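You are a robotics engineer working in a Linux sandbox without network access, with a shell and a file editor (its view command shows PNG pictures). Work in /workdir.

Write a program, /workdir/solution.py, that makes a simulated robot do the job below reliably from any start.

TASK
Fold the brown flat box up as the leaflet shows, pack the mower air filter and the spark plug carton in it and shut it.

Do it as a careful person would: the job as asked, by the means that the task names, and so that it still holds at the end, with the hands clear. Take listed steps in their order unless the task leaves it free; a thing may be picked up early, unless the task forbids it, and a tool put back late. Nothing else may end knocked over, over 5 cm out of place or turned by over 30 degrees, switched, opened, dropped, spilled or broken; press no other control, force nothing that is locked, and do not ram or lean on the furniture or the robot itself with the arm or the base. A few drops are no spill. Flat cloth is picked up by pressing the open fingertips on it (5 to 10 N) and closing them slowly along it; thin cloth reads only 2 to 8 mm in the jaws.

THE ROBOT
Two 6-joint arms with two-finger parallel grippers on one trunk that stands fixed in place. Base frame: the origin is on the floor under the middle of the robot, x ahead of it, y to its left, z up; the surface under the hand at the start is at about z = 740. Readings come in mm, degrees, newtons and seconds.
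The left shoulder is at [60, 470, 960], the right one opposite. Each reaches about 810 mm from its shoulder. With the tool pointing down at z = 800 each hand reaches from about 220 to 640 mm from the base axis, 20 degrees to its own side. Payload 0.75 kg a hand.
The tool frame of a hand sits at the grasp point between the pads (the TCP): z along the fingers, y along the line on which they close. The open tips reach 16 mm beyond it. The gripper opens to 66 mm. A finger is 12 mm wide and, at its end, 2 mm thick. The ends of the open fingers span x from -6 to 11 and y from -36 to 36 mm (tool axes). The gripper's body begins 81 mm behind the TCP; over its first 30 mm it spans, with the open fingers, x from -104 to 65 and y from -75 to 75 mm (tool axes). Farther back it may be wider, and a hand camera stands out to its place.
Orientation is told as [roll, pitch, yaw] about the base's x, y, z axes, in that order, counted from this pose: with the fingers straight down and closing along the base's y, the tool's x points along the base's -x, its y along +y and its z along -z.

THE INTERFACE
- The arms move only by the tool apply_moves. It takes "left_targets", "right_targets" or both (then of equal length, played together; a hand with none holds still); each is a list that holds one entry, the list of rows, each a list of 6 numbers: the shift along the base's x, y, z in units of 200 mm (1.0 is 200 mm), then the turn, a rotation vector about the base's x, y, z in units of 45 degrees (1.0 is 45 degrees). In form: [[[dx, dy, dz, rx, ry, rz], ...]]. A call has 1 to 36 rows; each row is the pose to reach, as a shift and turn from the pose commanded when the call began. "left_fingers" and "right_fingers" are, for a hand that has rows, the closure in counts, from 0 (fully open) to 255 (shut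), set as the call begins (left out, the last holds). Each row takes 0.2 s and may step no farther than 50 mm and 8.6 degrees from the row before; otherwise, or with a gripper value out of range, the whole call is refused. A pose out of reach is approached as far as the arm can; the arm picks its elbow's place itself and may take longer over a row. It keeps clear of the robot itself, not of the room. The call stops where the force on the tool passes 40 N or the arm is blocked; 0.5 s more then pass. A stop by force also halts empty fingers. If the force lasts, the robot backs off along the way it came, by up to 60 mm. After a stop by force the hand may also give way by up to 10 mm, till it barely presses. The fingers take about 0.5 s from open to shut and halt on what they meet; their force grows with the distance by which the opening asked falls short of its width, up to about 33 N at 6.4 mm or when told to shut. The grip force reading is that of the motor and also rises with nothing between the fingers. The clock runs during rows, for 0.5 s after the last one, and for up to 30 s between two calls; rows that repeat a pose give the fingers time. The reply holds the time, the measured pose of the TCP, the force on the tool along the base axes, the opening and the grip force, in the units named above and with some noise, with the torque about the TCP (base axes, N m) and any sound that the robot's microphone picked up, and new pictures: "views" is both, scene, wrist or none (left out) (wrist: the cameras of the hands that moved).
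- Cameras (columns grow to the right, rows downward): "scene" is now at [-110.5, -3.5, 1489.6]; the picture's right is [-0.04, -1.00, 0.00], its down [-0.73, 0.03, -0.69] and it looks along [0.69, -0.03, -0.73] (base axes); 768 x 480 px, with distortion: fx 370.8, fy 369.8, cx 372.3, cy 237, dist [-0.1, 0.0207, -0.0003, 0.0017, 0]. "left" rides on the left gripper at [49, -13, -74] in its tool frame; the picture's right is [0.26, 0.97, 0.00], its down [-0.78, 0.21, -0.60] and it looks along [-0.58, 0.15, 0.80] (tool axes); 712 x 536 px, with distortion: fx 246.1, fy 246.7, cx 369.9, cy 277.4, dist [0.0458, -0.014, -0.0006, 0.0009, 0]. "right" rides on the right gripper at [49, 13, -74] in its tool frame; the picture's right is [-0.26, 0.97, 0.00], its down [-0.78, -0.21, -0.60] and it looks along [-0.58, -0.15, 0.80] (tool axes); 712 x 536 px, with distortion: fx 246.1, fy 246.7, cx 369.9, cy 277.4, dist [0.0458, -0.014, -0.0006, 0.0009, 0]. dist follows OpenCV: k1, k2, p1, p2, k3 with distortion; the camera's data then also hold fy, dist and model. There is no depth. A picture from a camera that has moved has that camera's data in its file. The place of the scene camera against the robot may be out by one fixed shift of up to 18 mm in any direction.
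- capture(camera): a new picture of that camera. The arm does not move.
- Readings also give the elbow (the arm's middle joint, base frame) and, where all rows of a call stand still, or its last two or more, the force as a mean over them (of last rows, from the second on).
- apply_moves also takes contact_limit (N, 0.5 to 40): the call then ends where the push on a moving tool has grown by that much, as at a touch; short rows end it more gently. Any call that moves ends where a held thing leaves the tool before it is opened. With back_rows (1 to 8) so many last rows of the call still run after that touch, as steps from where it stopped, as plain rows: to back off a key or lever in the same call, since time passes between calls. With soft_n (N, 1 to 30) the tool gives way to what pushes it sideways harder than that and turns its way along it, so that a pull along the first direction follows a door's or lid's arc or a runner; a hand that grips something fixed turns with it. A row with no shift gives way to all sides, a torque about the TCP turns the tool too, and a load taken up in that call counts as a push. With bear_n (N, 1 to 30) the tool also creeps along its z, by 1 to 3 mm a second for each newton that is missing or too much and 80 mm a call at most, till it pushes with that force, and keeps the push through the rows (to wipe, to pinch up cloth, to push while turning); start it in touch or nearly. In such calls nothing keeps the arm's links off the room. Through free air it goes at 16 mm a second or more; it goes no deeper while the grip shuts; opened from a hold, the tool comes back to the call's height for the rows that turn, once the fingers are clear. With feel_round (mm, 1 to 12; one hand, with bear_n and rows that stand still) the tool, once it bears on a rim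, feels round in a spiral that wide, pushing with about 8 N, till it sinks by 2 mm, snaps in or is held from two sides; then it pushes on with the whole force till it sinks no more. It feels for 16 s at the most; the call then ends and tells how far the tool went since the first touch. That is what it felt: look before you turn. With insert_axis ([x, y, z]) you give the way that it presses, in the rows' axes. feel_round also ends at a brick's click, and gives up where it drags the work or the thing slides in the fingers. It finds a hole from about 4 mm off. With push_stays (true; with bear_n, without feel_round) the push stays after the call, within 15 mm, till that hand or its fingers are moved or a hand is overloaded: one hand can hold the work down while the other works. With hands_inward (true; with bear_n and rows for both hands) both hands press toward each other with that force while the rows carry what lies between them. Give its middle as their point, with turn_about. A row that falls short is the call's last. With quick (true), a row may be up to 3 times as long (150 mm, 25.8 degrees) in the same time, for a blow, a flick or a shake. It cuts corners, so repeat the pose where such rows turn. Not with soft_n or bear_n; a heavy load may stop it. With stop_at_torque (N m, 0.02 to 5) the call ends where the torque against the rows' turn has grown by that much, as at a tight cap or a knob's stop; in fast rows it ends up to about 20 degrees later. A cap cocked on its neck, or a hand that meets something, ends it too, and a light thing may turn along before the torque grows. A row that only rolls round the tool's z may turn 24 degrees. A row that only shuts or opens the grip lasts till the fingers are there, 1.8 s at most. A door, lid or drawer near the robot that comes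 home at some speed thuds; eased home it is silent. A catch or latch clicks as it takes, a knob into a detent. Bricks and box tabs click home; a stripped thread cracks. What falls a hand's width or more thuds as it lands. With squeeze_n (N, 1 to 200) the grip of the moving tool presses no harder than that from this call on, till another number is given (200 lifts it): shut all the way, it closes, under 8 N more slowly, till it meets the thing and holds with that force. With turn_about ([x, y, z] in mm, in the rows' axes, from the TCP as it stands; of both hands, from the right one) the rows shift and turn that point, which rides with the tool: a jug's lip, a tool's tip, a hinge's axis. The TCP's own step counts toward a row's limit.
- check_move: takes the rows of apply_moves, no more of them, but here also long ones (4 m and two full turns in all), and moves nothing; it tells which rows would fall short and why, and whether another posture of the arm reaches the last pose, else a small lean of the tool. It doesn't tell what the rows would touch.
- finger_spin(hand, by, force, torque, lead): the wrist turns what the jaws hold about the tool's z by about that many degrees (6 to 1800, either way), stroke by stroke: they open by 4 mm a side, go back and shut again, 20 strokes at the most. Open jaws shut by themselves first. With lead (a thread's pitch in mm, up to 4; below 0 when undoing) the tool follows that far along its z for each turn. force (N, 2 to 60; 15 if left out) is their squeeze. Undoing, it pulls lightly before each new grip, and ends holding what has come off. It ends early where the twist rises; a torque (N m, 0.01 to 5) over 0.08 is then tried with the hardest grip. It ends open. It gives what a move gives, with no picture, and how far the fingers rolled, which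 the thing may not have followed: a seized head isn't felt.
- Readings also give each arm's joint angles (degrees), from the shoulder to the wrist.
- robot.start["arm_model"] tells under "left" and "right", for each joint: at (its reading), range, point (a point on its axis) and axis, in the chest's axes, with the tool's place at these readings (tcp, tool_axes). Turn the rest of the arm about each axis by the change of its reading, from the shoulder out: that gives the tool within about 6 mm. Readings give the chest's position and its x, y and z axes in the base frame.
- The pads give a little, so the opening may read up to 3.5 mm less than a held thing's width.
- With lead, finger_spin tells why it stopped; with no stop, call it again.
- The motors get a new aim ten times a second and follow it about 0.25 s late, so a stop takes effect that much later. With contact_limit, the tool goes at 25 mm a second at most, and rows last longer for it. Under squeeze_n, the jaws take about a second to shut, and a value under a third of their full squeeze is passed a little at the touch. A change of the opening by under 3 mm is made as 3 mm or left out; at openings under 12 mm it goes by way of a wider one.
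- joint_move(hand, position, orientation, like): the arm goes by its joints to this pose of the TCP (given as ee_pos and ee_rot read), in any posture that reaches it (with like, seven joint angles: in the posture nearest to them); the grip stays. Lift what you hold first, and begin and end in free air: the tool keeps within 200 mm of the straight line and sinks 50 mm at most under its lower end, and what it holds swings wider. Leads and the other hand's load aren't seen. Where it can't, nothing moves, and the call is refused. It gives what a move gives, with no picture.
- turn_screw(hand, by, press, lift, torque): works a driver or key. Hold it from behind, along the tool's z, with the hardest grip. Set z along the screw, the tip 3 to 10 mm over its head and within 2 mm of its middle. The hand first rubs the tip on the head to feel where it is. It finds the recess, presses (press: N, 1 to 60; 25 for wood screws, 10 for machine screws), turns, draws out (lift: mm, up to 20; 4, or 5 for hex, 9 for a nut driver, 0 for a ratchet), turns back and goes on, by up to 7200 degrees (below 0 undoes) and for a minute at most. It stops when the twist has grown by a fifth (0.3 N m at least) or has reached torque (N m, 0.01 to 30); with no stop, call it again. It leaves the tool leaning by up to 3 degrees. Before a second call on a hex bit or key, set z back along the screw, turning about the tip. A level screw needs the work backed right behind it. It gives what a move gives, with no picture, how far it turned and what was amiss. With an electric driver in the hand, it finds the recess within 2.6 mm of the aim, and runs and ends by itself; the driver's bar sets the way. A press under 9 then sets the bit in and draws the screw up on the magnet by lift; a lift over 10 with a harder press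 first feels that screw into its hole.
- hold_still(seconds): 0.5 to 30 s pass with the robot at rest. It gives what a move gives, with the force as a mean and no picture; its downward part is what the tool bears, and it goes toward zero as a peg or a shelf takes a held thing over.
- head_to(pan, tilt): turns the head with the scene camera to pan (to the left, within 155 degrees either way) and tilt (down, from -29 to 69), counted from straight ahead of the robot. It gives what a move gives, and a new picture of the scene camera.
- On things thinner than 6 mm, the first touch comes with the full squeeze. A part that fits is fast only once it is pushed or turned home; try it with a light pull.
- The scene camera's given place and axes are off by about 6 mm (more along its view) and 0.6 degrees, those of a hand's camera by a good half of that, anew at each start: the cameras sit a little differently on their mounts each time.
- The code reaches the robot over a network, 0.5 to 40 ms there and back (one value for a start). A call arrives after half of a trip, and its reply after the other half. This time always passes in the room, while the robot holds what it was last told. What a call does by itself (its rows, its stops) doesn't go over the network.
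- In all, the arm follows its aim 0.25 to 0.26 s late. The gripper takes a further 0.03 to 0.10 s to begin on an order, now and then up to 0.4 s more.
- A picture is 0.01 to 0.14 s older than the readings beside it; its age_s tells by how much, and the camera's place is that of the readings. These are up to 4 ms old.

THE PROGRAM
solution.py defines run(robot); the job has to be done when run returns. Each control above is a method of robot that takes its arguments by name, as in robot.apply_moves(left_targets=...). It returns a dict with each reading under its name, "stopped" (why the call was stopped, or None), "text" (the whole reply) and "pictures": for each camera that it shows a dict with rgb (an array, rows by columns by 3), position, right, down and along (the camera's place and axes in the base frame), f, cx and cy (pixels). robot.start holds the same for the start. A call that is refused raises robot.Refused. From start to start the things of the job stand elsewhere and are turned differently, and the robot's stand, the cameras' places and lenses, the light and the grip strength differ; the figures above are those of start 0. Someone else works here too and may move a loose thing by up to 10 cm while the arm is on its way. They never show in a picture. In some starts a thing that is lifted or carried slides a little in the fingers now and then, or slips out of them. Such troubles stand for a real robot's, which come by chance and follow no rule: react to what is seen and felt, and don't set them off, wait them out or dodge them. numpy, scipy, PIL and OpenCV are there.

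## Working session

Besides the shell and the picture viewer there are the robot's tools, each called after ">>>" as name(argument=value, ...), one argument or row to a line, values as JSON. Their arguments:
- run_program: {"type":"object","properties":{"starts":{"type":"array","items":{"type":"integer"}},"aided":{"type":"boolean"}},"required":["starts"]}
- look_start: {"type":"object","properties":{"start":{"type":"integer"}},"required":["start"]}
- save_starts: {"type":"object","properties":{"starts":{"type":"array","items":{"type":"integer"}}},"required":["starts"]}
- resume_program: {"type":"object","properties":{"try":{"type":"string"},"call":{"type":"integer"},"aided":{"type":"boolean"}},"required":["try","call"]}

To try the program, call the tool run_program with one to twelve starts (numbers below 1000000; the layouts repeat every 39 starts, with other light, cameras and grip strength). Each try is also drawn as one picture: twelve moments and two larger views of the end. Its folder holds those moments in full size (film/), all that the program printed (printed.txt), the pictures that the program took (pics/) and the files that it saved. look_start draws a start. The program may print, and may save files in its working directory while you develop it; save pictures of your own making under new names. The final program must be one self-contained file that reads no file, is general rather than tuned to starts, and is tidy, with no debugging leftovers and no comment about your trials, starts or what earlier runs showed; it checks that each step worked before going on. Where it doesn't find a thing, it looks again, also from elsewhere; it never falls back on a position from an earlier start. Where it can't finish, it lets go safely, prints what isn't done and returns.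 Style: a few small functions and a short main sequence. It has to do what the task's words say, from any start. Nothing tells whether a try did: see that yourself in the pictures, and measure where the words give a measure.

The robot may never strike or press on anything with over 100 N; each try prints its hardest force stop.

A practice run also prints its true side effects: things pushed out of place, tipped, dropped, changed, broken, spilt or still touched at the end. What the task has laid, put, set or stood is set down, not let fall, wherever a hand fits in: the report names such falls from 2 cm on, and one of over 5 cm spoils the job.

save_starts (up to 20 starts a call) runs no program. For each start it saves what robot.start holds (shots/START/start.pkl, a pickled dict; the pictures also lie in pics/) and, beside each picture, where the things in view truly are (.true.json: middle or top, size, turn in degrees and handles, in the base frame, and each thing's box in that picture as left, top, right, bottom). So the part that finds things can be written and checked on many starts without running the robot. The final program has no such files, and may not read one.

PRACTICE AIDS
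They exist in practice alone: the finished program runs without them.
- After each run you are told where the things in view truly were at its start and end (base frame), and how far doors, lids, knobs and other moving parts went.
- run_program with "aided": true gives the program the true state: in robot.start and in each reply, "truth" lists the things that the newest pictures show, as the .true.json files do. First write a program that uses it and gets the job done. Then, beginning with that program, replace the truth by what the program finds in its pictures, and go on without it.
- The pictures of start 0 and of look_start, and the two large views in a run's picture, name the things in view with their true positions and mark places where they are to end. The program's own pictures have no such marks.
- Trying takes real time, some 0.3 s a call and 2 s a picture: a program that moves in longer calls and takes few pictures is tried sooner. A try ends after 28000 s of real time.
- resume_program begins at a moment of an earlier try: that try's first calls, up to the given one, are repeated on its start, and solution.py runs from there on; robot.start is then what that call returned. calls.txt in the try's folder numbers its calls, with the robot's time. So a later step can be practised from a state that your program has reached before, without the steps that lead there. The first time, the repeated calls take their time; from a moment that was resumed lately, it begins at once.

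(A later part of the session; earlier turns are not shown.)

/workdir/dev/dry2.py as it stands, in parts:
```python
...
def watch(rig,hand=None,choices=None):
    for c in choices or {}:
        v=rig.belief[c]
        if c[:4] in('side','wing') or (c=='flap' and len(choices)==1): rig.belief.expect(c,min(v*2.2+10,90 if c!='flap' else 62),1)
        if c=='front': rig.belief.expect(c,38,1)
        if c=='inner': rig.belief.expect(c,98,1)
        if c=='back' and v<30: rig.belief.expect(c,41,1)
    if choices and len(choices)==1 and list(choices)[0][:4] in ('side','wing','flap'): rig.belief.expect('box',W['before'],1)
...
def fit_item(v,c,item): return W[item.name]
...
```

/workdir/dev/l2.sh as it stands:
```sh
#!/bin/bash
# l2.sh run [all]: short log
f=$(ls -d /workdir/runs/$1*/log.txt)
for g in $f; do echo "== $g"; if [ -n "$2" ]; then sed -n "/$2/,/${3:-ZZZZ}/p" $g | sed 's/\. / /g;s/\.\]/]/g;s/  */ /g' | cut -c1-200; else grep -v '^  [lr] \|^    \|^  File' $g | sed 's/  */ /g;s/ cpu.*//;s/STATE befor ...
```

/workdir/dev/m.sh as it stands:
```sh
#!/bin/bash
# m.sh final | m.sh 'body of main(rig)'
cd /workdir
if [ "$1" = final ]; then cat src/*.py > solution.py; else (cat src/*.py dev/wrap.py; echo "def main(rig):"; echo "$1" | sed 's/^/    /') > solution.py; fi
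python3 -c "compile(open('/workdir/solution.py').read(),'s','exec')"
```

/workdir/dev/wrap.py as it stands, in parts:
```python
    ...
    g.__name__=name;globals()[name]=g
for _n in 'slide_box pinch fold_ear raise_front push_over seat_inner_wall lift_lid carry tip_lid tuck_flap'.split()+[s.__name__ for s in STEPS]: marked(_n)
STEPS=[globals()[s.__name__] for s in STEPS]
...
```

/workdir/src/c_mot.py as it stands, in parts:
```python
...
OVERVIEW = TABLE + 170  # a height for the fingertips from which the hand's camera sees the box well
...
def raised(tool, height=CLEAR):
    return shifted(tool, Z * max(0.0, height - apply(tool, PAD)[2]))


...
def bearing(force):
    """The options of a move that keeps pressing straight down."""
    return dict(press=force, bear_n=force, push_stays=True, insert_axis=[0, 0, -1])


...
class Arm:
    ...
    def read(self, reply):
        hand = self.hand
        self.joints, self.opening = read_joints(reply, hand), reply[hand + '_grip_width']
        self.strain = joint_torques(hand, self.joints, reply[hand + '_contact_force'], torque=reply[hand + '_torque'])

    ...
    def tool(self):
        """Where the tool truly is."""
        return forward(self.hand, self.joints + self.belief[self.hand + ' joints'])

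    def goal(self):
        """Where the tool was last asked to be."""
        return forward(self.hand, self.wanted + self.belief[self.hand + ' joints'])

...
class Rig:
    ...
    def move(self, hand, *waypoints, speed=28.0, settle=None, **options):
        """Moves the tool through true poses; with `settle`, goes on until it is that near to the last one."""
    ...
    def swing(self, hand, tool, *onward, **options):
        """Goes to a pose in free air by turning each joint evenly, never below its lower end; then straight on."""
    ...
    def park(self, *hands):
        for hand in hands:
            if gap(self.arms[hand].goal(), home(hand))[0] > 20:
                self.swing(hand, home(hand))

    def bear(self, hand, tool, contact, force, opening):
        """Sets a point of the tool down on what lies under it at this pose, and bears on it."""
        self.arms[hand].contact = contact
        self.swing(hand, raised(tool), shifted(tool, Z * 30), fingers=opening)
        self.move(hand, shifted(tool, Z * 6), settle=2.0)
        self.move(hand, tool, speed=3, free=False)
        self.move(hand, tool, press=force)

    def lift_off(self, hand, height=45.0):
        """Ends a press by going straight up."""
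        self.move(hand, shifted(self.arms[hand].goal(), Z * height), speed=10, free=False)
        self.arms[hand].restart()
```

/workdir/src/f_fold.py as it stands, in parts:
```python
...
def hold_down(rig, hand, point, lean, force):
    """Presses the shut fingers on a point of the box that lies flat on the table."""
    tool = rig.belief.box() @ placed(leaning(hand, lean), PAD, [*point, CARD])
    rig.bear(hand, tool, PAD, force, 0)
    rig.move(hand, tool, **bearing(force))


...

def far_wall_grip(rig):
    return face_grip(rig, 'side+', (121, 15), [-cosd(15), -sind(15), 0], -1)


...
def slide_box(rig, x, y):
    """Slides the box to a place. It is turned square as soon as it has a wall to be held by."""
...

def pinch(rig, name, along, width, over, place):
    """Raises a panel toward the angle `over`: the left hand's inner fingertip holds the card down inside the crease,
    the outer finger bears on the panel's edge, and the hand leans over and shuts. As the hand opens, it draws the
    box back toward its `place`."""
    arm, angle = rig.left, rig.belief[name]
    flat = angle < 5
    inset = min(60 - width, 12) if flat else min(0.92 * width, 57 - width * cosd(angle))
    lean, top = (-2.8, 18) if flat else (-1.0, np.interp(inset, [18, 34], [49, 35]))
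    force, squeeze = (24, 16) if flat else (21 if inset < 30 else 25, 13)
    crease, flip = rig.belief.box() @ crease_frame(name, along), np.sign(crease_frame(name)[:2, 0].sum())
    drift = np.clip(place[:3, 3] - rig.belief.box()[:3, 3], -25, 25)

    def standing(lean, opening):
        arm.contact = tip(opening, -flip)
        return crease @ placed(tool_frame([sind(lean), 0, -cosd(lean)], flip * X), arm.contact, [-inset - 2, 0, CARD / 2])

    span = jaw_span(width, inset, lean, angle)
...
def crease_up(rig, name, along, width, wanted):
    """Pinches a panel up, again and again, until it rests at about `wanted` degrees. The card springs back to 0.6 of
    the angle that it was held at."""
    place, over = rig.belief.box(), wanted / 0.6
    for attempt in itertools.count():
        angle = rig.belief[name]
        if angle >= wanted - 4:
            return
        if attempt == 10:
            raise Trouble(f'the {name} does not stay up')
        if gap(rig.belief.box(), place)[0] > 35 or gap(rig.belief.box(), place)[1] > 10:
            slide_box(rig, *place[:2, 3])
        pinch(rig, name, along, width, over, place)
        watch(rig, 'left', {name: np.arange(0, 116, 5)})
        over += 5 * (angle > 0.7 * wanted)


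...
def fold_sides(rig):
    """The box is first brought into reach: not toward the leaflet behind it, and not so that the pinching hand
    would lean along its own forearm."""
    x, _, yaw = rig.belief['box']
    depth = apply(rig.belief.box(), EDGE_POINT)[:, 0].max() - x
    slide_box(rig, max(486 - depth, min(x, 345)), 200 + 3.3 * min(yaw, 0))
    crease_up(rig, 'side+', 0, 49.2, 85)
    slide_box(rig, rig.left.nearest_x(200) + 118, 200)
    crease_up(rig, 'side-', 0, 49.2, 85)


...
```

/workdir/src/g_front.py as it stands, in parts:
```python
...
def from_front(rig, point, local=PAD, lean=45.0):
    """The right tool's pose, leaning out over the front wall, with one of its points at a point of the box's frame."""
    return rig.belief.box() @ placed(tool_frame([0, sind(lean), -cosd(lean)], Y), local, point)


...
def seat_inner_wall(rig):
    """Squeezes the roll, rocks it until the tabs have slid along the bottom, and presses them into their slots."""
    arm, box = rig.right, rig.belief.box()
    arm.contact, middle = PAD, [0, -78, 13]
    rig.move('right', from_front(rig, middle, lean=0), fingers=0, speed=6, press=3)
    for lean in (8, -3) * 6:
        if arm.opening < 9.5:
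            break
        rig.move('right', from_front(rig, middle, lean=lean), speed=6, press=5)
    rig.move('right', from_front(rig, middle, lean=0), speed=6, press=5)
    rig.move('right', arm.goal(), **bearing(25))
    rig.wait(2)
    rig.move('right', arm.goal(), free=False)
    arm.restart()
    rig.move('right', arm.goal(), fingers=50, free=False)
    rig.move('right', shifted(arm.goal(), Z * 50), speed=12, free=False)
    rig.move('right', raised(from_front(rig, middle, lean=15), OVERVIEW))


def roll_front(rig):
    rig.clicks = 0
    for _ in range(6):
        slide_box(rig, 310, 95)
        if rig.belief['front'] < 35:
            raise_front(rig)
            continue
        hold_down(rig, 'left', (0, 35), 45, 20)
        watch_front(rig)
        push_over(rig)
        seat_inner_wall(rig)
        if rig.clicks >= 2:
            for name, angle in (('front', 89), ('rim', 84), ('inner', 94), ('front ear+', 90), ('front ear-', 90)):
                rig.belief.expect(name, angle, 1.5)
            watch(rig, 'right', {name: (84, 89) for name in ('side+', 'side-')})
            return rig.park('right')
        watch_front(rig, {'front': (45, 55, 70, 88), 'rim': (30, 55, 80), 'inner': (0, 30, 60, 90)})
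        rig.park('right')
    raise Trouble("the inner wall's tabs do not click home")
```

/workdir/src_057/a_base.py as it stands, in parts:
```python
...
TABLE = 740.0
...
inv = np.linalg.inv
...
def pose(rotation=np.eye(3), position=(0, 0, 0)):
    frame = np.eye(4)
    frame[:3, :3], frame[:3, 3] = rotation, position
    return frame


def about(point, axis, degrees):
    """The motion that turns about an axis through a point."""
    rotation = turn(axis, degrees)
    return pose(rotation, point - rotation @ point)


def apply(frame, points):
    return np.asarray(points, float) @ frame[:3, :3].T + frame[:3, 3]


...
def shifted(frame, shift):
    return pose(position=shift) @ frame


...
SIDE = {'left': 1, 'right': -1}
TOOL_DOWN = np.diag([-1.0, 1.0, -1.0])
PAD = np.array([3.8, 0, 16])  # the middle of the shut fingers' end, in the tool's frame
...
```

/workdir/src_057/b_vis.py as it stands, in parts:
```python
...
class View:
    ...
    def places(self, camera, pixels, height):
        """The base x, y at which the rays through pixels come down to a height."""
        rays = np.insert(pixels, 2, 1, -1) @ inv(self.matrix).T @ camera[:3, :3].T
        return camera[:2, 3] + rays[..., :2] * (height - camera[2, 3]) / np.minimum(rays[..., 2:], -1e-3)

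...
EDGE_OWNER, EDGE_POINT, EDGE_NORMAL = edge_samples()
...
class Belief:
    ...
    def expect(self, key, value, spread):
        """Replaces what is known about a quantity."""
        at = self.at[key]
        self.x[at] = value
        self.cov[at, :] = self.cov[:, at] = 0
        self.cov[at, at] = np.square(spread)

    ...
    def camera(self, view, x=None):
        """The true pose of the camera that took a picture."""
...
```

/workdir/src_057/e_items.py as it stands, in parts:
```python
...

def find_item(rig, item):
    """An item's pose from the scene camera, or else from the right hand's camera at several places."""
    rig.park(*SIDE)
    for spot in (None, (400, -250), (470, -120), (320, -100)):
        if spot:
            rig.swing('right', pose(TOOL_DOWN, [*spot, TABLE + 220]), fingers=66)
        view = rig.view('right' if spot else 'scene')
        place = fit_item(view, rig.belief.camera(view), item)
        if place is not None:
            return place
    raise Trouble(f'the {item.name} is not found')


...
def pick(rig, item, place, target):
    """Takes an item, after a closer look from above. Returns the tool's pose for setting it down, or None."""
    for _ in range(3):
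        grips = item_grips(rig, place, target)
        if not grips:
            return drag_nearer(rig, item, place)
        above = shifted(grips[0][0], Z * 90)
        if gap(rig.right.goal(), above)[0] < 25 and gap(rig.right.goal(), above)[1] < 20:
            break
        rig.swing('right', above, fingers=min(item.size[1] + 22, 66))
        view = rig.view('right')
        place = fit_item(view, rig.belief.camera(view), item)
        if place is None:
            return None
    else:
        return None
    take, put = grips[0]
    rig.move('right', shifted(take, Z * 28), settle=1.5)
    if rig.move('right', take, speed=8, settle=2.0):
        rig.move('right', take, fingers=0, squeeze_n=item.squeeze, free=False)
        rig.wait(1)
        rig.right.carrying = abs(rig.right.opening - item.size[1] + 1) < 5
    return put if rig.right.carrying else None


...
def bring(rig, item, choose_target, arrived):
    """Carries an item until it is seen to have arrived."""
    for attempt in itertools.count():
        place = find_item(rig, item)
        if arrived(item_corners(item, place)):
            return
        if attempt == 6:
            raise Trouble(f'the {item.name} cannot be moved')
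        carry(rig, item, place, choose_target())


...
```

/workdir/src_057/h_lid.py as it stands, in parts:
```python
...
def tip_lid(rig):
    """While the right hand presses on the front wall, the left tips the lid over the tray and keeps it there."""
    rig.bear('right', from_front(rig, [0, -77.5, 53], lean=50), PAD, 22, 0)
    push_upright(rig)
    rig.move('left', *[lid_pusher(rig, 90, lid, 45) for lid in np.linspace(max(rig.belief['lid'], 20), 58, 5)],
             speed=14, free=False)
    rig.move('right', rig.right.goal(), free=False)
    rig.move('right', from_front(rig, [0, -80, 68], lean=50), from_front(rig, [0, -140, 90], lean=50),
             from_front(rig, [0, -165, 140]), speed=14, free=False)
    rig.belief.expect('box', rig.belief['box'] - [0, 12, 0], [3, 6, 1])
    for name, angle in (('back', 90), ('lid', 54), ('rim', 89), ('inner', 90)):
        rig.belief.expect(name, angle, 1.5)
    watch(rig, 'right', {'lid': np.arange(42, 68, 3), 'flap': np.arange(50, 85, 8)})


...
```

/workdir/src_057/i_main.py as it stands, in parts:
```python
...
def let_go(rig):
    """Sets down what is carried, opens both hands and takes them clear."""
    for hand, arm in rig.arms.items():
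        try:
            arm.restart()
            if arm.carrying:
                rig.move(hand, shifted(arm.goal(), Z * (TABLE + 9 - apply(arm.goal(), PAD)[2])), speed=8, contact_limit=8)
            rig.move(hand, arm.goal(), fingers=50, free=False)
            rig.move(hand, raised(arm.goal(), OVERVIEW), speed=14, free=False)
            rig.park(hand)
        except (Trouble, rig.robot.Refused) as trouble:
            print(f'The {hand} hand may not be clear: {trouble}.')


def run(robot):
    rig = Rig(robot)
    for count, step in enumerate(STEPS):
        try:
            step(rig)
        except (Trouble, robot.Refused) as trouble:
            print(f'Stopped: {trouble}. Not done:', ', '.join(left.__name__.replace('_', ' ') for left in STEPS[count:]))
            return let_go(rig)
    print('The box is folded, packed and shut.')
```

```bash
cd /workdir && dev/l2.sh 061_start19 'call 430 ' 'call 493 ' | cut -c1-170
```

```text
== /workdir/runs/061_start19/log.txt
STATE before push_over call 430 clock 859.3 real 105
 r [ -1 -214 8] [ -0 -184 51] e [-0 1 1] P 0 F [-3 -2 3] w 53.1 t 863 
 r [ 2 -89 36] [ 2 -66 84] e [ 2 -1 2] P 0 F [-4 -8 5] w 53.1 t 867 front=93.0 rim=12.5 inner=10.0 front ear+=106.0 side-=82.0 front ear-=113.9
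 r [ 3 -89 34] [ 3 -58 72] e [ 2 -3 -1] P 6 F [-0 -5 2] w 49.4 t 869 front=93.7 rim=31.8 inner=12.0 front ear+=111.0 side-=80.9 front ear-=120.0
 r [ 2 -92 34] [ 2 -54 58] e [ 2 -5 -0] P 10 F [ -5 -13 14] w 44.4 t 871 rim=61.9 side+=81.0 front ear+=113.7 side-=80.2 front ear-=116.0
 r [ 0 -91 35] [ 0 -73 87] e [0 1 1] P 0 F [1 1 2] w 55.4 t 874 front=78.5 rim=36.2 inner=3.3 front ear+=89.4 front ear-=90.2
 r [ 2 -86 35] [ 2 -58 82] e [ 2 -1 -0] P 0 F [-1 -3 -4] w 55.3 t 876 front=89.7 rim=37.3 front ear+=93.6 front ear-=93.7
 r [ 1 -90 36] [ 1 -61 61] e [ 1 -5 1] P 10 F [ -5 -11 9] w 38.5 t 878 front=91.7 rim=49.0 inner=18.3 front ear+=99.1 side-=81.2 front ear-=99.2
 r [ 1 -89 32] [ 1 -69 50] e [ 1 -3 -2] P 24 F [ 3 4 14] w 26.0 g 6 t 880 front=81.4 rim=92.5 inner=13.7 side+=90.6 front ear+=93.8 side-=90.7 front ear-=94.3
 r [ -0 -89 33] [ -0 -49 43] e [-0 -4 -2] P 12 F [ -5 -10 9] w 41.6 t 889 front=84.3 rim=90.4 inner=22.1 front ear+=90.0 side-=90.0 front ear-=89.8
 r [ -0 -88 28] [ -0 -49 27] e [-0 -3 -5] P 12 F [-5 -8 6] w 38.8 t 891 front=88.1 rim=96.7 inner=37.8 side+=90.0
 l [ 0 36 45] e [ 1 -1 -3] P 0 F [ 4 -3 -6] w 0.0 t 893 
 l [ 2 38 113] e [2 2 3] P 0 F [-1 1 -4] w 0.0 t 895 
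 l [ 28 307 246] e [3 3 2] P 0 F [ 0 -1 -3] w 0.0 t 900 
 r [ -2 -86 18] [ -2 -47 17] e [-2 -2 -2] P 9 F [-3 -5 5] w 39.2 t 902 B[314, 94, 741]-1 inner=42.2
 r [ -2 -84 9] [ -2 -54 9] e [-2 -0 -4] P 9 F [ 5 11 1] w 29.5 t 903 B[314, 96, 741]0 rim=97.3 inner=57.4
STATE before seat_inner_wall call 446 clock 902.9 real 176
 r [ -1 -81 10] [ -1 -73 10] e [-1 1 -3] P 3 F [ 5 12 -2] w 8.1 g 33 t 904 B[314, 98, 742]0 front=90.0 rim=71.7 inner=108.5 side+=88.4 side-=88.4
 r [ -1 -82 10] [ -1 -74 10] e [-1 -0 -3] P 5 F [ 2 4 -2] w 8.1 g 33 t 905 B[315, 97, 742]0
 r [ 0 -81 9] [ 0 -73 9] e [-0 1 -4] P 25 F [-2 -4 30] w 8.3 g 33 t 907 B[315, 98, 742]0 rim=73.9 inner=106.4
 r [ 1 -79 9] [ 1 -70 9] e [ 1 3 -4] P 0 F [0 2 0] w 8.3 g 33 t 911 B[316, 100, 742]0 rim=79.4 inner=101.1 back=-0.7
 r [ 2 -98 8] [ 2 -48 9] e [ 1 1 -0] P 0 F [-1 -0 -0] w 49.8 t 913 inner=99.7
 r [ 1 -100 53] [ 1 -51 54] e [-0 -1 -5] P 0 F [-1 -3 -3] w 49.8 t 915 
 r [ 0 -100 160] [ 0 -52 173] e [ 0 2 -4] P 0 F [ 4 8 -0] w 49.8 t 917 
 r [ 1 -193 144] [ 1 -146 161] e [1 0 2] P 0 F [ 5 7 -1] w 49.8 t 919 
LOOK [6, 7] ok 306/0 175/1 [306.3 99.5 -0.7] front=88 rim=75 inner=55 | TRUE B[316, 100, 742]0 !!inner=100 !!side+=89 cpu 7.5
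 r [ 34 -523 244] [ 34 -473 243] e [-2 1 -0] P 0 F [6 2 0] w 49.8 t 931 
STATE before slide_box 310 95 call 458 clock 930.8 real 217
 l [-0 37 30] e [-0 2 -3] P 0 F [-4 3 4] w 0.0 t 937 
 l [-0 34 10] e [-0 -1 1] P 0 F [-3 3 3] w 0.0 t 938 
 l [ 1 33 7] e [ 1 -2 4] P 0 F [-4 5 11] w 0.0 t 939 B[317, 99, 741]0 back=0.0
 l [ 3 32 7] e [ 2 -3 4] P 20 F [-0 0 21] w 0.0 t 941 B[318, 98, 741]0
 l [ 3 32 7] e [ 2 -3 4] P 20 F [ 0 0 23] w 0.0 t 942 
 r [ 1 -194 139] [ 1 -147 156] e [ 1 -1 -2] P 0 F [-3 -3 1] w 49.8 t 946 
LOOK [8, 9] ok 290/0 136/11 [311.5 98.1 0.3] | TRUE B[318, 98, 741]0 !!side+=89 !!inner=100 cpu 0.3
STATE before push_over call 466 clock 946.0 real 238
 r [ -0 -214 8] [ -0 -185 51] e [-0 1 1] P 0 F [-3 -3 3] w 52.9 t 950 
 r [ 1 -88 36] [ 1 -66 84] e [1 0 2] P 0 F [-3 -3 3] w 52.9 t 954 
 r [ -2 -93 23] [ -1 -62 61] e [ -1 -6 -12] P 6 F [-0 -1 -4] w 48.9 t 956 
 r [ -4 -94 24] [ -4 -56 47] e [ -4 -7 -11] P 10 F [-5 -6 1] w 44.9 t 958 
 r [ 0 -92 35] [ 0 -73 88] e [0 0 1] P 0 F [2 2 2] w 55.9 t 961 
 r [ 1 -86 35] [ 1 -57 82] e [ 1 -1 -0] P 0 F [-1 -2 -3] w 55.9 t 963 
HEARD click, click
 r [ -5 -95 17] [ -4 -66 41] e [ -4 -9 -18] P 10 F [-2 -2 -1] w 37.9 t 965 B[318, 99, 741]0
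 r [ -4 -89 23] [ -4 -68 41] e [ -4 -2 -11] P 24 F [ 6 18 7] w 27.4 g 8 t 966 B[317, 99, 741]0
 r [ -4 -94 22] [ -4 -54 32] e [ -4 -8 -13] P 12 F [-5 -8 1] w 41.4 t 975 B[317, 98, 741]0
 r [ -3 -92 21] [ -3 -53 21] e [ -3 -7 -11] P 12 F [-5 -9 1] w 38.4 t 977 
 l [-4 35 45] e [ 0 -2 -3] P 0 F [ 4 -3 -5] w 0.0 t 980 B[316, 99, 741]0
 l [ -2 37 114] e [2 2 4] P 0 F [-1 -1 -5] w 0.0 t 981 
 l [ 28 304 243] e [ 2 2 -1] P 0 F [ 0 -0 -4] w 0.0 t 987 
 r [ -2 -89 12] [ -2 -51 11] e [-2 -5 -8] P 9 F [-4 -9 2] w 38.4 t 988 
 r [ -3 -88 4] [ -3 -58 4] e [-3 -4 -9] P 9 F [ 4 9 -1] w 30.4 t 990 
STATE before seat_inner_wall call 482 clock 989.6 real 300
 r [ -2 -83 7] [ -2 -75 7] e [-1 -1 -6] P 3 F [ 7 12 -3] w 8.3 g 33 t 991 B[318, 98, 745]0 rim=80.4 back=-0.7
 r [ -2 -84 5] [ -2 -76 5] e [-2 -2 -8] P 5 F [ 6 10 -4] w 8.3 g 33 t 992 B[317, 97, 743]0
 r [ -1 -83 3] [ -1 -75 3] e [ -1 -1 -10] P 25 F [ -7 -13 29] w 8.3 g 33 t 994 B[318, 98, 742]0 back=-0.1
 r [ 1 -79 3] [ 1 -71 3] e [ 1 3 -10] P 0 F [-0 -1 1] w 8.3 g 33 t 998 B[320, 102, 742]1 back=-0.7
 r [ 1 -100 3] [ 1 -50 4] e [ 0 0 -0] P 0 F [ 3 6 -1] w 49.8 t 1000 inner=98.6
 r [ 1 -103 47] [ 0 -53 48] e [-0 -3 -6] P 0 F [-1 -2 -4] w 49.8 t 1002 
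 r [ 0 -103 161] [ 0 -55 173] e [ 0 -1 -3] P 0 F [6 9 0] w 49.8 t 1004 
LOOK [10, 11] ok 322/1 189/4 [315.9 101.5 1.2] rim=84 inner=94 side+=91 side-=87 | TRUE B[320, 102, 742]1 cpu 1.3
 r [ 12 -528 244] [ 13 -478 243] e [ 3 -1 -1] P 0 F [6 3 1] w 49.8 t 1010 
STATE before crease_lid call 493 clock 1010.1 real 332
```

```bash
cd /workdir && cp -r src src_061 && python3 - <<'EOF'
import re
def sub(f,a,b):
    s=open(f).read(); assert s.count(a)==1,(f,a,s.count(a)); open(f,'w').write(s.replace(a,b))
# items: look again just above the item, come down gently
sub('src/e_items.py','''def find_item(rig, item):
    """An item's pose from the scene camera, or else from the right hand's camera at several places."""
    rig.park(*SIDE)
    for spot in (None, (400, -250), (470, -120), (320, -100)):
        if spot:
            rig.swing('right', pose(TOOL_DOWN, [*spot, TABLE + 220]), fingers=66)
        view = rig.view('right' if spot else 'scene')
        place = fit_item(view, rig.belief.camera(view), item)
''','''def see_item(rig, camera, item):
    view = rig.view(camera)
    return fit_item(view, rig.belief.camera(view), item)


def find_item(rig, item):
    """An item's pose from the scene camera, or else from the right hand's camera at several places."""
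    rig.park(*SIDE)
    for spot in (None, (400, -250), (470, -120), (320, -100)):
        if spot:
            rig.swing('right', pose(TOOL_DOWN, [*spot, TABLE + 220]), fingers=66)
        place = see_item(rig, 'right' if spot else 'scene', item)
''')
sub('src/e_items.py','''        view = rig.view('right')
        place = fit_item(view, rig.belief.camera(view), item)
        if place is None:
            return None
    else:
        return None
    take, put = grips[0]
    rig.move('right', shifted(take, Z * 28), settle=1.5)
    if rig.move('right', take, speed=8, settle=2.0):
''','''        place = see_item(rig, 'right', item)
        if place is None:
            return None
    else:
        return None
    take, put = grips[0]
    rig.move('right', shifted(take, Z * 28), settle=1.5)
    again = see_item(rig, 'right', item)
    unmoved = again is not None and (np.abs(apply(inv(place), again[:3, 3])[:2]) < [20, 6]).all()
    if unmoved and rig.move('right', take, speed=5, settle=2.0, contact_limit=20):
''')
sub('src/e_items.py','''    """Takes an item, after a closer look from above. Returns''','''    """Takes an item, after closer looks from above. Returns''')
sub('src/e_items.py','if attempt == 6:','if attempt == 8:')
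# turning the flat box
sub('src/f_fold.py','''def far_wall_grip(rig):''','''def turn_box(rig):
    """Turns the flat box square: the right fingertips pin its front end and the left ones drag the lid's end round."""
    box = rig.belief.box()
    pin = np.clip(305 - apply(box, -Y * 160)[0], 0, 70), -160
    turns = [about(apply(box, [*pin, 0]), Z, -rig.belief['box'][2] * share) for share in (0.33, 0.67, 1)]
    hold_down(rig, 'right', pin, 35, 12)
    hold_down(rig, 'left', (0, 112), 15, 12)
    rig.move('left', *[motion @ rig.left.goal() for motion in turns], speed=10, **bearing(12))
    rig.belief.expect('box', [*(turns[-1] @ box)[:2, 3], 0], [3, 3, 2])
    for hand in SIDE:
        rig.lift_off(hand)
    rig.park('right')
    rig.move('left', raised(rig.left.goal(), OVERVIEW))
    watch(rig, 'left')


def far_wall_grip(rig):''')
sub('src/f_fold.py','''    """The box is first brought into reach: not toward the leaflet behind it, and not so that the pinching hand
    would lean along its own forearm."""
    x, _, yaw = rig.belief['box']
    depth = apply(rig.belief.box(), EDGE_POINT)[:, 0].max() - x
    slide_box(rig, max(486 - depth, min(x, 345)), 200 + 3.3 * min(yaw, 0))
''','''    """The box is first brought into reach, but not toward the leaflet behind it. It is turned if the pinching hand
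    would have to lean along its own forearm."""
    for _ in range(3):
        x = rig.belief['box'][0]
        depth = apply(rig.belief.box(), EDGE_POINT)[:, 0].max() - x
        slide_box(rig, max(486 - depth, min(x, 345)), 200)
        if rig.belief['box'][2] > -10:
            break
        turn_box(rig)
''')
# flat pinches press harder when repeated
sub('src/f_fold.py','def pinch(rig, name, along, width, over, place):','def pinch(rig, name, along, width, over, place, effort):')
sub('src/f_fold.py','force, squeeze = (24, 16) if flat else','force, squeeze = (24 + effort, 16 + effort / 2) if flat else')
sub('src/f_fold.py','pinch(rig, name, along, width, over, place)\n        watch','pinch(rig, name, along, width, over, place, min(2 * attempt, 6))\n        watch')
sub('src/f_fold.py','if attempt == 10:','if attempt == 15:')
# rim press
sub('src/g_front.py','''def roll_front(rig):''','''def press_rim(rig, x=0.0):
    rig.bear('right', from_front(rig, [x, -77.5, 53], lean=50), PAD, 22, 0)


def roll_front(rig):''')
sub('src/g_front.py','''    rig.move('right', shifted(arm.goal(), Z * 50), speed=12, free=False)
    rig.move('right', raised(from_front(rig, middle, lean=15), OVERVIEW))
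''','''    rig.belief.expect('box', rig.belief['box'] + Y * (apply(inv(box) @ arm.tool(), PAD) - middle), [3, 3, 1])
    rig.move('right', shifted(arm.goal(), Z * 50), speed=12, free=False)
    for x in (0, 50, -30):
        if rig.clicks < 2:
            press_rim(rig, x)
            rig.lift_off('right')
    rig.move('right', raised(from_front(rig, middle, lean=15), OVERVIEW))
''')
sub('src/g_front.py','''    """Squeezes the roll, rocks it until the tabs have slid along the bottom, and presses them into their slots."""''','''    """Squeezes the roll, rocks it until the tabs have slid along the bottom, and presses them into their slots:
    with the roll in the grip, and then on its rim until both have clicked."""''')
sub('src/g_front.py',"{'front': (45, 55, 70, 88), 'rim': (30, 55, 80), 'inner': (0, 30, 60, 90)}","{'front': (45, 55, 70, 88), 'rim': (30, 55, 80), 'inner': (10, 45, 95)}")
sub('src/h_lid.py',"    rig.bear('right', from_front(rig, [0, -77.5, 53], lean=50), PAD, 22, 0)\n","    press_rim(rig)\n")
sub('src/i_main.py',"except (Trouble, robot.Refused) as trouble:\n            print(f'Stopped","except Exception as trouble:\n            print(f'Stopped")
sub('src/i_main.py',"except (Trouble, rig.robot.Refused) as trouble:","except Exception as trouble:")
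EOF
sed -i "s/for _n in 'slide_box pinch/for _n in 'slide_box turn_box pinch/" dev/wrap.py; cat dev/dry2.py
```

```text
# kinematic dry run of src/*.py on all layouts (no pictures)
import sys,os,pickle,json,glob,traceback
exec(''.join(open(f).read() for f in sorted(glob.glob('/workdir/src/*.py'))))
np.set_printoptions(precision=0,suppress=True,linewidth=200)
W={};OUT=[]
class Fake:
    class Refused(Exception): pass
    def __init__(s,n): s.start=pickle.load(open(f'/workdir/shots/{n}/start.pkl','rb'))
def blk(*r): return np.stack(np.meshgrid(*[np.linspace(a,b,int(abs(b-a)/7)+2) for a,b in r]),-1).reshape(-1,3)
BODY=np.vstack([blk((-28,28),(-75,75),(-81,-111)),blk((30,65),(-26,26),(-70,-100)),blk((-104,-40),(-23,23),(-95,-160)),blk((-30,30),(-30,30),(-111,-200))])
def hand_points(w): return np.vstack([BODY,[(x,s*(w/2+t*min(1+.42*d,22)),16-d) for d in range(0,98,6) for s in(1,-1) for t in(0,1) for x in(-1.2-.18*d,4,8.85+.2*d+(15 if d>65 else 0))]])
def where(): return '>'.join(f.name for f in traceback.extract_stack()[1:-2] if f.name not in('move','swing','<module>','play'))
def play(self,hand,course,fingers=None,free=True,press=0,**o):
    a=self.arms[hand];a.wanted=a.joints=course[-1];W['t']+=0.2*len(course)+0.7
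    P=np.array([apply(forward(hand,q+self.belief[hand+' joints']),np.vstack([HAND_CORNERS,PAD])) for q in course])
    m=min(apply(forward(hand,q),HAND_CORNERS)[:,0].min() for q in course)
    if m<186: OUT.append(f'trunk {m:.0f} {where()}')
    if P[:,:-1,2].min()<TABLE+12: OUT.append(f'low {P[:,:-1,2].min()-TABLE:.0f} {where()}')
    o2=self.arms['left' if hand=='right' else 'right'];Q=apply(o2.goal(),hand_points(o2.opening))
    if np.linalg.norm(a.goal()[:3,3]-o2.goal()[:3,3])<400:
        from scipy.spatial import cKDTree
        d=cKDTree(Q).query(np.vstack([apply(forward(hand,q+self.belief[hand+' joints']),hand_points(a.opening if fingers is None else fingers)) for q in course[::2]+course[-1:]]))[0].min()
        if d<float(os.environ.get('H',12)): OUT.append(f'hands {d:.0f} {where()}')
    if fingers is not None: a.opening=fingers or W.get('w',2)
    if press==25: self.clicks=2
    return True
Rig.play=play;Rig.view=lambda s,c:type('V',(),dict(name=c))();Belief.camera=lambda *a:None
def wait(s,t): W['t']+=t
Rig.wait=wait
def watch(rig,hand=None,choices=None):
    for c in choices or {}:
        v=rig.belief[c]
        if c[:4] in('side','wing') or (c=='flap' and len(choices)==1): rig.belief.expect(c,min(v*2.2+10,90 if c!='flap' else 62),1)
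        if c=='front': rig.belief.expect(c,38,1)
        if c=='inner': rig.belief.expect(c,98,1)
        if c=='back' and v<30: rig.belief.expect(c,41,1)
    if choices and len(choices)==1 and list(choices)[0][:4] in ('side','wing','flap'): rig.belief.expect('box',W['before'],1)
_p=pinch
def pinch(rig,name,along,width,wanted,place):
    W['before']=np.r_[(place[:3,3]-(place@crease_frame(name))[:3,0]*14)[:2],rig.belief['box'][2]];_p(rig,name,along,width,wanted,place)
def fit_item(v,c,item): return W[item.name]
_c,_d=carry,drag_nearer
def drag_nearer(rig,item,place):
    _d(rig,item,place);W['dragged']=1;d=np.array([420,-230,TABLE])-place[:3,3];W[item.name]=shifted(place,d*130/max(130,np.linalg.norm(d)));OUT.append('drag')
def carry(rig,item,place,target):
    W['w']=item.size[1]-1;W['dragged']=0;_c(rig,item,place,target);W['w']=2
    if not W['dragged']: W[item.name]=target;OUT.append(item.name[0]+str(target[:2,3]))
for n in map(int,sys.argv[1:] or range(39)):
    T={t['name']:t for t in json.load(open(f'/workdir/shots/{n}/pics/000_scene.true.json'))['things']}
    rig=Rig(Fake(n));W['t']=0;W['w']=2;OUT.clear();b=T['brown flat box'];rig.belief.expect('box',[*b['centre'][:2],b['yaw']],1)
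    rng=np.random.default_rng(n+int(os.environ.get('R',0)))
    for h in SIDE: rig.belief.expect(h+' joints',rng.normal(size=6)*[1,1,1,2.5,2.5,2.5],1e-3)
    for it,k in zip(ITEMS,('mower air filter','spark plug carton')): W[it.name]=on_table(*T[k]['centre'][:2],T[k]['yaw'])
    try:
        rig.park(*SIDE)
        for h in SIDE:
            for ang in ((10, 0, 20), (45, 25, -50), (20, -25, 70), (35, 0, 0), (0, 15, -20)): rig.swing(h,survey_pose(rig,h,*ang))
            rig.park(h)
        for st in STEPS[1:]: st(rig)
    except Trouble as e: OUT.append('TROUBLE '+str(e)+' '+'>'.join(f.name for f in traceback.extract_tb(e.__traceback__)[1:-2]))
    O=[o for o in dict.fromkeys(OUT) if os.environ.get('V') or o[1]!='[']
    if O: print(n,round(W['t']),'; '.join(O))
```

```bash
cd /workdir && sed -i 's/def pinch(rig,name,along,width,wanted,place):/def pinch(rig,name,along,width,wanted,place,e):/; s/_p(rig,name,along,width,wanted,place)/_p(rig,name,along,width,wanted,place,e)/; s/if press==25: self.clicks=2/if press==22: self.clicks=2/' dev/dry2.py && (time python3 dev/dry2.py $(seq 0 19)) > tmp/d1.txt 2>&1 & cd /workdir; sleep 1; python3 dev/dry2.py $(seq 20 38) > tmp/d2.txt 2>&1; wait; cat tmp/d1.txt tmp/d2.txt | cut -c1-220; python3 - <<'EOF'
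import json
for n in range(39):
    T={t['name']:t for t in json.load(open(f'/workdir/shots/{n}/pics/000_scene.true.json'))['things']}
    b=T['brown flat box'];print(n,[round(v) for v in b['centre'][:2]],round(b['yaw']),end=' | ')
EOF
```

```text
3 1229 drag
6 1228 drag
12 1227 drag
16 1226 drag
18 1202 drag
19 1256 drag

real	2m38.523s
user	2m36.727s
sys	0m0.299s
29 1233 trunk 173 fold_sides>turn_box; trunk 173 fold_sides>turn_box>lift_off
0 [329, 146] 19 | 1 [383, 195] 2 | 2 [392, 81] 23 | 3 [431, 70] 29 | 4 [303, 89] 20 | 5 [342, 196] 29 | 6 [339, 129] 35 | 7 [391, 110] 2 | 8 [399, 126] -10 | 9 [319, 85] 27 | 10 [430, 237] 14 | 11 [352, 88] -5 | 12 [361, 162] 6 | 13 [418, 196] 9 | 14 [354, 114] -15 | 15 [408, 246] 16 | 16 [450, 197] 11 | 17 [436, 63] -1 | 18 [360, 61] -1 | 19 [455, 212] 11 | 20 [346, 64] 17 | 21 [462, 165] -8 | 22 [399, 81] 12 | 23 [391, 222] 2 | 24 [422, 206] 17 | 25 [381, 101] 18 | 26 [327, 145] 28 | 27 [436, 105] 3 | 28 [420, 160] 4 | 29 [385, 104] -33 | 30 [331, 191] -19 | 31 [261, 80] 10 | 32 [351, -9] 22 | 33 [381, 98] 7 | 34 [285, 38] -14 | 35 [399, 118] -10 | 36 [414, 175] 6 | 37 [445, 82] -4 | 38 [349, 74] 15 | 
```

```bash
cd /workdir && python3 - <<'EOF'
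s=open('src/f_fold.py').read()
a=s.index('def turn_box');b=s.index('def far_wall_grip')
s=s[:a]+'''def turn_box(rig):
    """Turns the flat box square: each hand in turn drags its end of the box round the other one's fingertips."""
    box, yaw = rig.belief.box(), rig.belief['box'][2]
    hold_down(rig, 'right', (np.clip(305 - apply(box, -Y * 160)[0], 0, 70), -160), 35, 12)
    hold_down(rig, 'left', (30, 112), 15, 12)
    for hand, pin, share in (('right', rig.left, 0.6), ('left', rig.right, 0.4)):
        motion = about(apply(pin.goal(), PAD), Z, -yaw * share)
        rig.move(hand, motion @ rig.arms[hand].goal(), speed=10, **bearing(12))
    rig.belief.expect('box', rig.belief['box'] * [1, 1, 0], [3, 3, 2])
    for hand in SIDE:
        rig.lift_off(hand)
    rig.move('left', raised(rig.left.goal(), OVERVIEW))
    rig.park('right')
    watch(rig, 'left')


'''+s[b:]
open('src/f_fold.py','w').write(s)
EOF
python3 dev/dry2.py 29 30 14 34; dev/m.sh 'steps(rig,survey)'
```

```text
(no output)
```

>>> run_program(
  starts=[29,3],
  aided=true,
)

```text
start 29: the program ran to its end; ended at 1638 s after 789 calls; force stops 5, the hardest at 46 N; side effects: none; picture: runs/062_start29/film.png
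truly, at the start (base frame, mm): brown flat box middle [385.0, 104.0, 741.0], turned -33.0 degrees; mower air filter middle [467.0, -210.0, 750.0], turned 155.0 degrees; brown flat box inside top [386.0, 105.0, 743.0], turned -33.0 degrees; spark plug carton middle [309.0, -168.0, 751.0], turned -173.0 degrees; brown flat box left front ear middle [229.0, 76.0, 741.0], turned to -0.0 degrees (shut 90.0, open 0.0); brown flat box front wall middle [328.0, 14.0, 741.0], turned to -0.0 degrees (shut 90.0, open 0.0); brown flat box wall top middle [313.0, -9.0, 741.0], turned to -0.0 degrees (shut 90.0, open 0.0); brown flat box inner wall middle [298.0, -32.0, 741.0], turned to 0.0 degrees (shut 90.0, open 0.0); brown flat box left side middle [287.0, 167.0, 741.0], turned to 0.0 degrees (shut 90.0, open 0.0); brown flat box right front ear middle [425.0, -49.0, 741.0], turned to -0.0 degrees (shut 90.0, open 0.0); brown flat box right side middle [483.0, 41.0, 741.0], turned to 0.0 degrees (shut 90.0, open 0.0); brown flat box left back ear middle [344.0, 256.0, 741.0], turned to 0.0 degrees (shut 90.0, open 0.0); brown flat box back wall middle [442.0, 194.0, 741.0], turned to -0.0 degrees (shut 90.0, open 0.0); brown flat box right back ear middle [540.0, 131.0, 741.0], turned to 0.0 degrees (shut 90.0, open 0.0); brown flat box left lid wing middle [409.0, 338.0, 741.0], turned to 0.0 degrees (shut 90.0, open 0.0); brown flat box lid middle [497.0, 279.0, 741.0], turned to 0.0 degrees (shut 90.0, open 0.0)
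truly, at the end (base frame, mm): brown flat box middle [276.0, 159.0, 742.0], turned 3.0 degrees; mower air filter middle [467.0, -210.0, 750.0], turned 155.0 degrees; brown flat box inside top [276.0, 161.0, 743.0], turned 3.0 degrees; spark plug carton middle [336.0, -50.0, 751.0], turned 179.0 degrees; brown flat box right lid wing middle [372.0, 374.0, 742.0], turned to 0.2 degrees (shut 90.0, open 0.0); brown flat box lid middle [266.0, 366.0, 742.0], turned to -0.0 degrees (shut 90.0, open 0.0); brown flat box lid flap middle [261.0, 463.0, 742.0], turned to -0.0 degrees (shut 90.0, open 0.0); brown flat box right back ear middle [339.0, 241.0, 769.0], turned to 89.3 degrees (shut 90.0, open 0.0); brown flat box back wall middle [271.0, 265.0, 742.0], turned to 0.0 degrees (shut 90.0, open 0.0); brown flat box left back ear middle [206.0, 234.0, 768.0], turned to 89.6 degrees (shut 90.0, open 0.0); brown flat box right side middle [370.0, 164.0, 766.0], turned to 83.4 degrees (shut 90.0, open 0.0); brown flat box left side middle [182.0, 155.0, 766.0], turned to 85.3 degrees (shut 90.0, open 0.0); brown flat box right front ear middle [345.0, 83.0, 769.0], turned to 87.3 degrees (shut 90.0, open 0.0); brown flat box inner wall middle [281.0, 52.0, 799.0], turned to 59.1 degrees (shut 90.0, open 0.0); brown flat box left front ear middle [215.0, 77.0, 768.0], turned to 87.0 degrees (shut 90.0, open 0.0); brown flat box front wall middle [281.0, 59.0, 758.0], turned to 40.8 degrees (shut 90.0, open 0.0)
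truly, parts that move: brown flat box left front ear turns from 90 (shut) to 0 (open) degrees: -0 at the start, -20.4 to 145.9 on the way, 87 at the end; brown flat box front wall turns from 90 (shut) to 0 (open) degrees: -0 at the start, -1.4 to 90.7 on the way, 40.8 at the end; brown flat box wall top turns from 90 (shut) to 0 (open) degrees: -0 at the start, -3.5 to 60.3 on the way, 26.1 at the end; brown flat box inner wall turns from 90 (shut) to 0 (open) degrees: 0 at the start, -2.5 to 126.2 on the way, 59.1 at the end; brown flat box left side turns from 90 (shut) to 0 (open) degrees: 0 at the start, 0 to 143.5 on the way, 85.3 at the end; brown flat box right front ear turns from 90 (shut) to 0 (open) degrees: -0 at the start, -10.7 to 146.8 on the way, 87.3 at the end; brown flat box right side turns from 90 (shut) to 0 (open) degrees: 0 at the start, 0 to 139.7 on the way, 83.4 at the end; brown flat box left back ear turns from 90 (shut) to 0 (open) degrees: 0 at the start, -20.3 to 153.8 on the way, 89.6 at the end
FAILED Trouble("the inner wall's tabs do not click home")

start 3: the program ran to its end; ended at 1698 s after 855 calls; force stops 4, the hardest at 42 N; side effects: spares box roll is still touched; picture: runs/062_start3/film.png
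truly, at the start (base frame, mm): brown flat box middle [431.0, 70.0, 741.0], turned 29.0 degrees; mower air filter middle [643.0, -135.0, 750.0], turned -83.0 degrees; brown flat box inside top [430.0, 72.0, 743.0], turned 29.0 degrees; spark plug carton middle [343.0, -189.0, 751.0], turned -89.0 degrees; brown flat box left back ear middle [278.0, 106.0, 741.0], turned to 0.0 degrees (shut 90.0, open 0.0); brown flat box back wall middle [379.0, 163.0, 741.0], turned to -0.0 degrees (shut 90.0, open 0.0); brown flat box left side middle [329.0, 14.0, 741.0], turned to 0.0 degrees (shut 90.0, open 0.0); brown flat box left lid wing middle [236.0, 203.0, 741.0], turned to 0.0 degrees (shut 90.0, open 0.0); brown flat box lid middle [330.0, 251.0, 741.0], turned to -0.0 degrees (shut 90.0, open 0.0); brown flat box right back ear middle [481.0, 219.0, 741.0], turned to 0.0 degrees (shut 90.0, open 0.0); brown flat box left front ear middle [382.0, -80.0, 741.0], turned to -0.0 degrees (shut 90.0, open 0.0); brown flat box right side middle [532.0, 127.0, 741.0], turned to 0.0 degrees (shut 90.0, open 0.0); brown flat box right lid wing middle [421.0, 306.0, 741.0], turned to 0.0 degrees (shut 90.0, open 0.0); brown flat box front wall middle [483.0, -23.0, 741.0], turned to -0.0 degrees (shut 90.0, open 0.0); brown flat box lid flap middle [283.0, 336.0, 741.0], turned to 0.0 degrees (shut 90.0, open 0.0); brown flat box inner wall middle [509.0, -71.0, 741.0], turned to -0.0 degrees (shut 90.0, open 0.0)
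truly, at the end (base frame, mm): brown flat box middle [332.0, -430.0, 899.0], turned 0.0 degrees; mower air filter middle [351.0, -413.0, 878.0], turned -106.0 degrees; brown flat box inside top [333.0, -428.0, 898.0], turned 0.0 degrees; spark plug carton middle [297.0, -408.0, 866.0], turned -76.0 degrees; brown flat box wall top middle [330.0, -403.0, 988.0], turned to 80.7 degrees (shut 90.0, open 0.0); brown flat box front wall middle [330.0, -428.0, 985.0], turned to 89.5 degrees (shut 90.0, open 0.0); brown flat box inner wall middle [330.0, -425.0, 978.0], turned to 98.3 degrees (shut 90.0, open 0.0); brown flat box right front ear middle [392.0, -428.0, 983.0], turned to 89.6 degrees (shut 90.0, open 0.0); brown flat box right side middle [424.0, -407.0, 908.0], turned to 90.6 degrees (shut 90.0, open 0.0); brown flat box left side middle [241.0, -406.0, 903.0], turned to 89.9 degrees (shut 90.0, open 0.0); brown flat box right back ear middle [399.0, -386.0, 831.0], turned to 86.8 degrees (shut 90.0, open 0.0); brown flat box left back ear middle [271.0, -385.0, 827.0], turned to 85.9 degrees (shut 90.0, open 0.0); brown flat box back wall middle [335.0, -389.0, 806.0], turned to 38.6 degrees (shut 90.0, open 0.0); brown flat box lid middle [336.0, -293.0, 798.0], turned to 41.1 degrees (shut 90.0, open 0.0); brown flat box right lid wing middle [424.0, -292.0, 820.0], turned to 87.8 degrees (shut 90.0, open 0.0); brown flat box left lid wing middle [248.0, -291.0, 815.0], turned to 88.1 degrees (shut 90.0, open 0.0)
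truly, parts that move: brown flat box left back ear turns from 90 (shut) to 0 (open) degrees: 0 at the start, -17.3 to 154 on the way, 85.9 at the end; brown flat box back wall turns from 90 (shut) to 0 (open) degrees: -0 at the start, -1.6 to 90.5 on the way, 38.6 at the end; brown flat box left side turns from 90 (shut) to 0 (open) degrees: 0 at the start, 0 to 142.5 on the way, 89.9 at the end; brown flat box left lid wing turns from 90 (shut) to 0 (open) degrees: 0 at the start, 0 to 152.4 on the way, 88.1 at the end; brown flat box lid turns from 90 (shut) to 0 (open) degrees: -0 at the start, -0.5 to 87.4 on the way, 41.1 at the end; brown flat box right back ear turns from 90 (shut) to 0 (open) degrees: 0 at the start, -14.3 to 150.9 on the way, 86.8 at the end; brown flat box left front ear turns from 90 (shut) to 0 (open) degrees: -0 at the start, -17.3 to 146 on the way, 89.6 at the end; brown flat box right side turns from 90 (shut) to 0 (open) degrees: 0 at the start, 0 to 141.4 on the way, 90.6 at the end
FAILED Trouble('the box is not found again')
```

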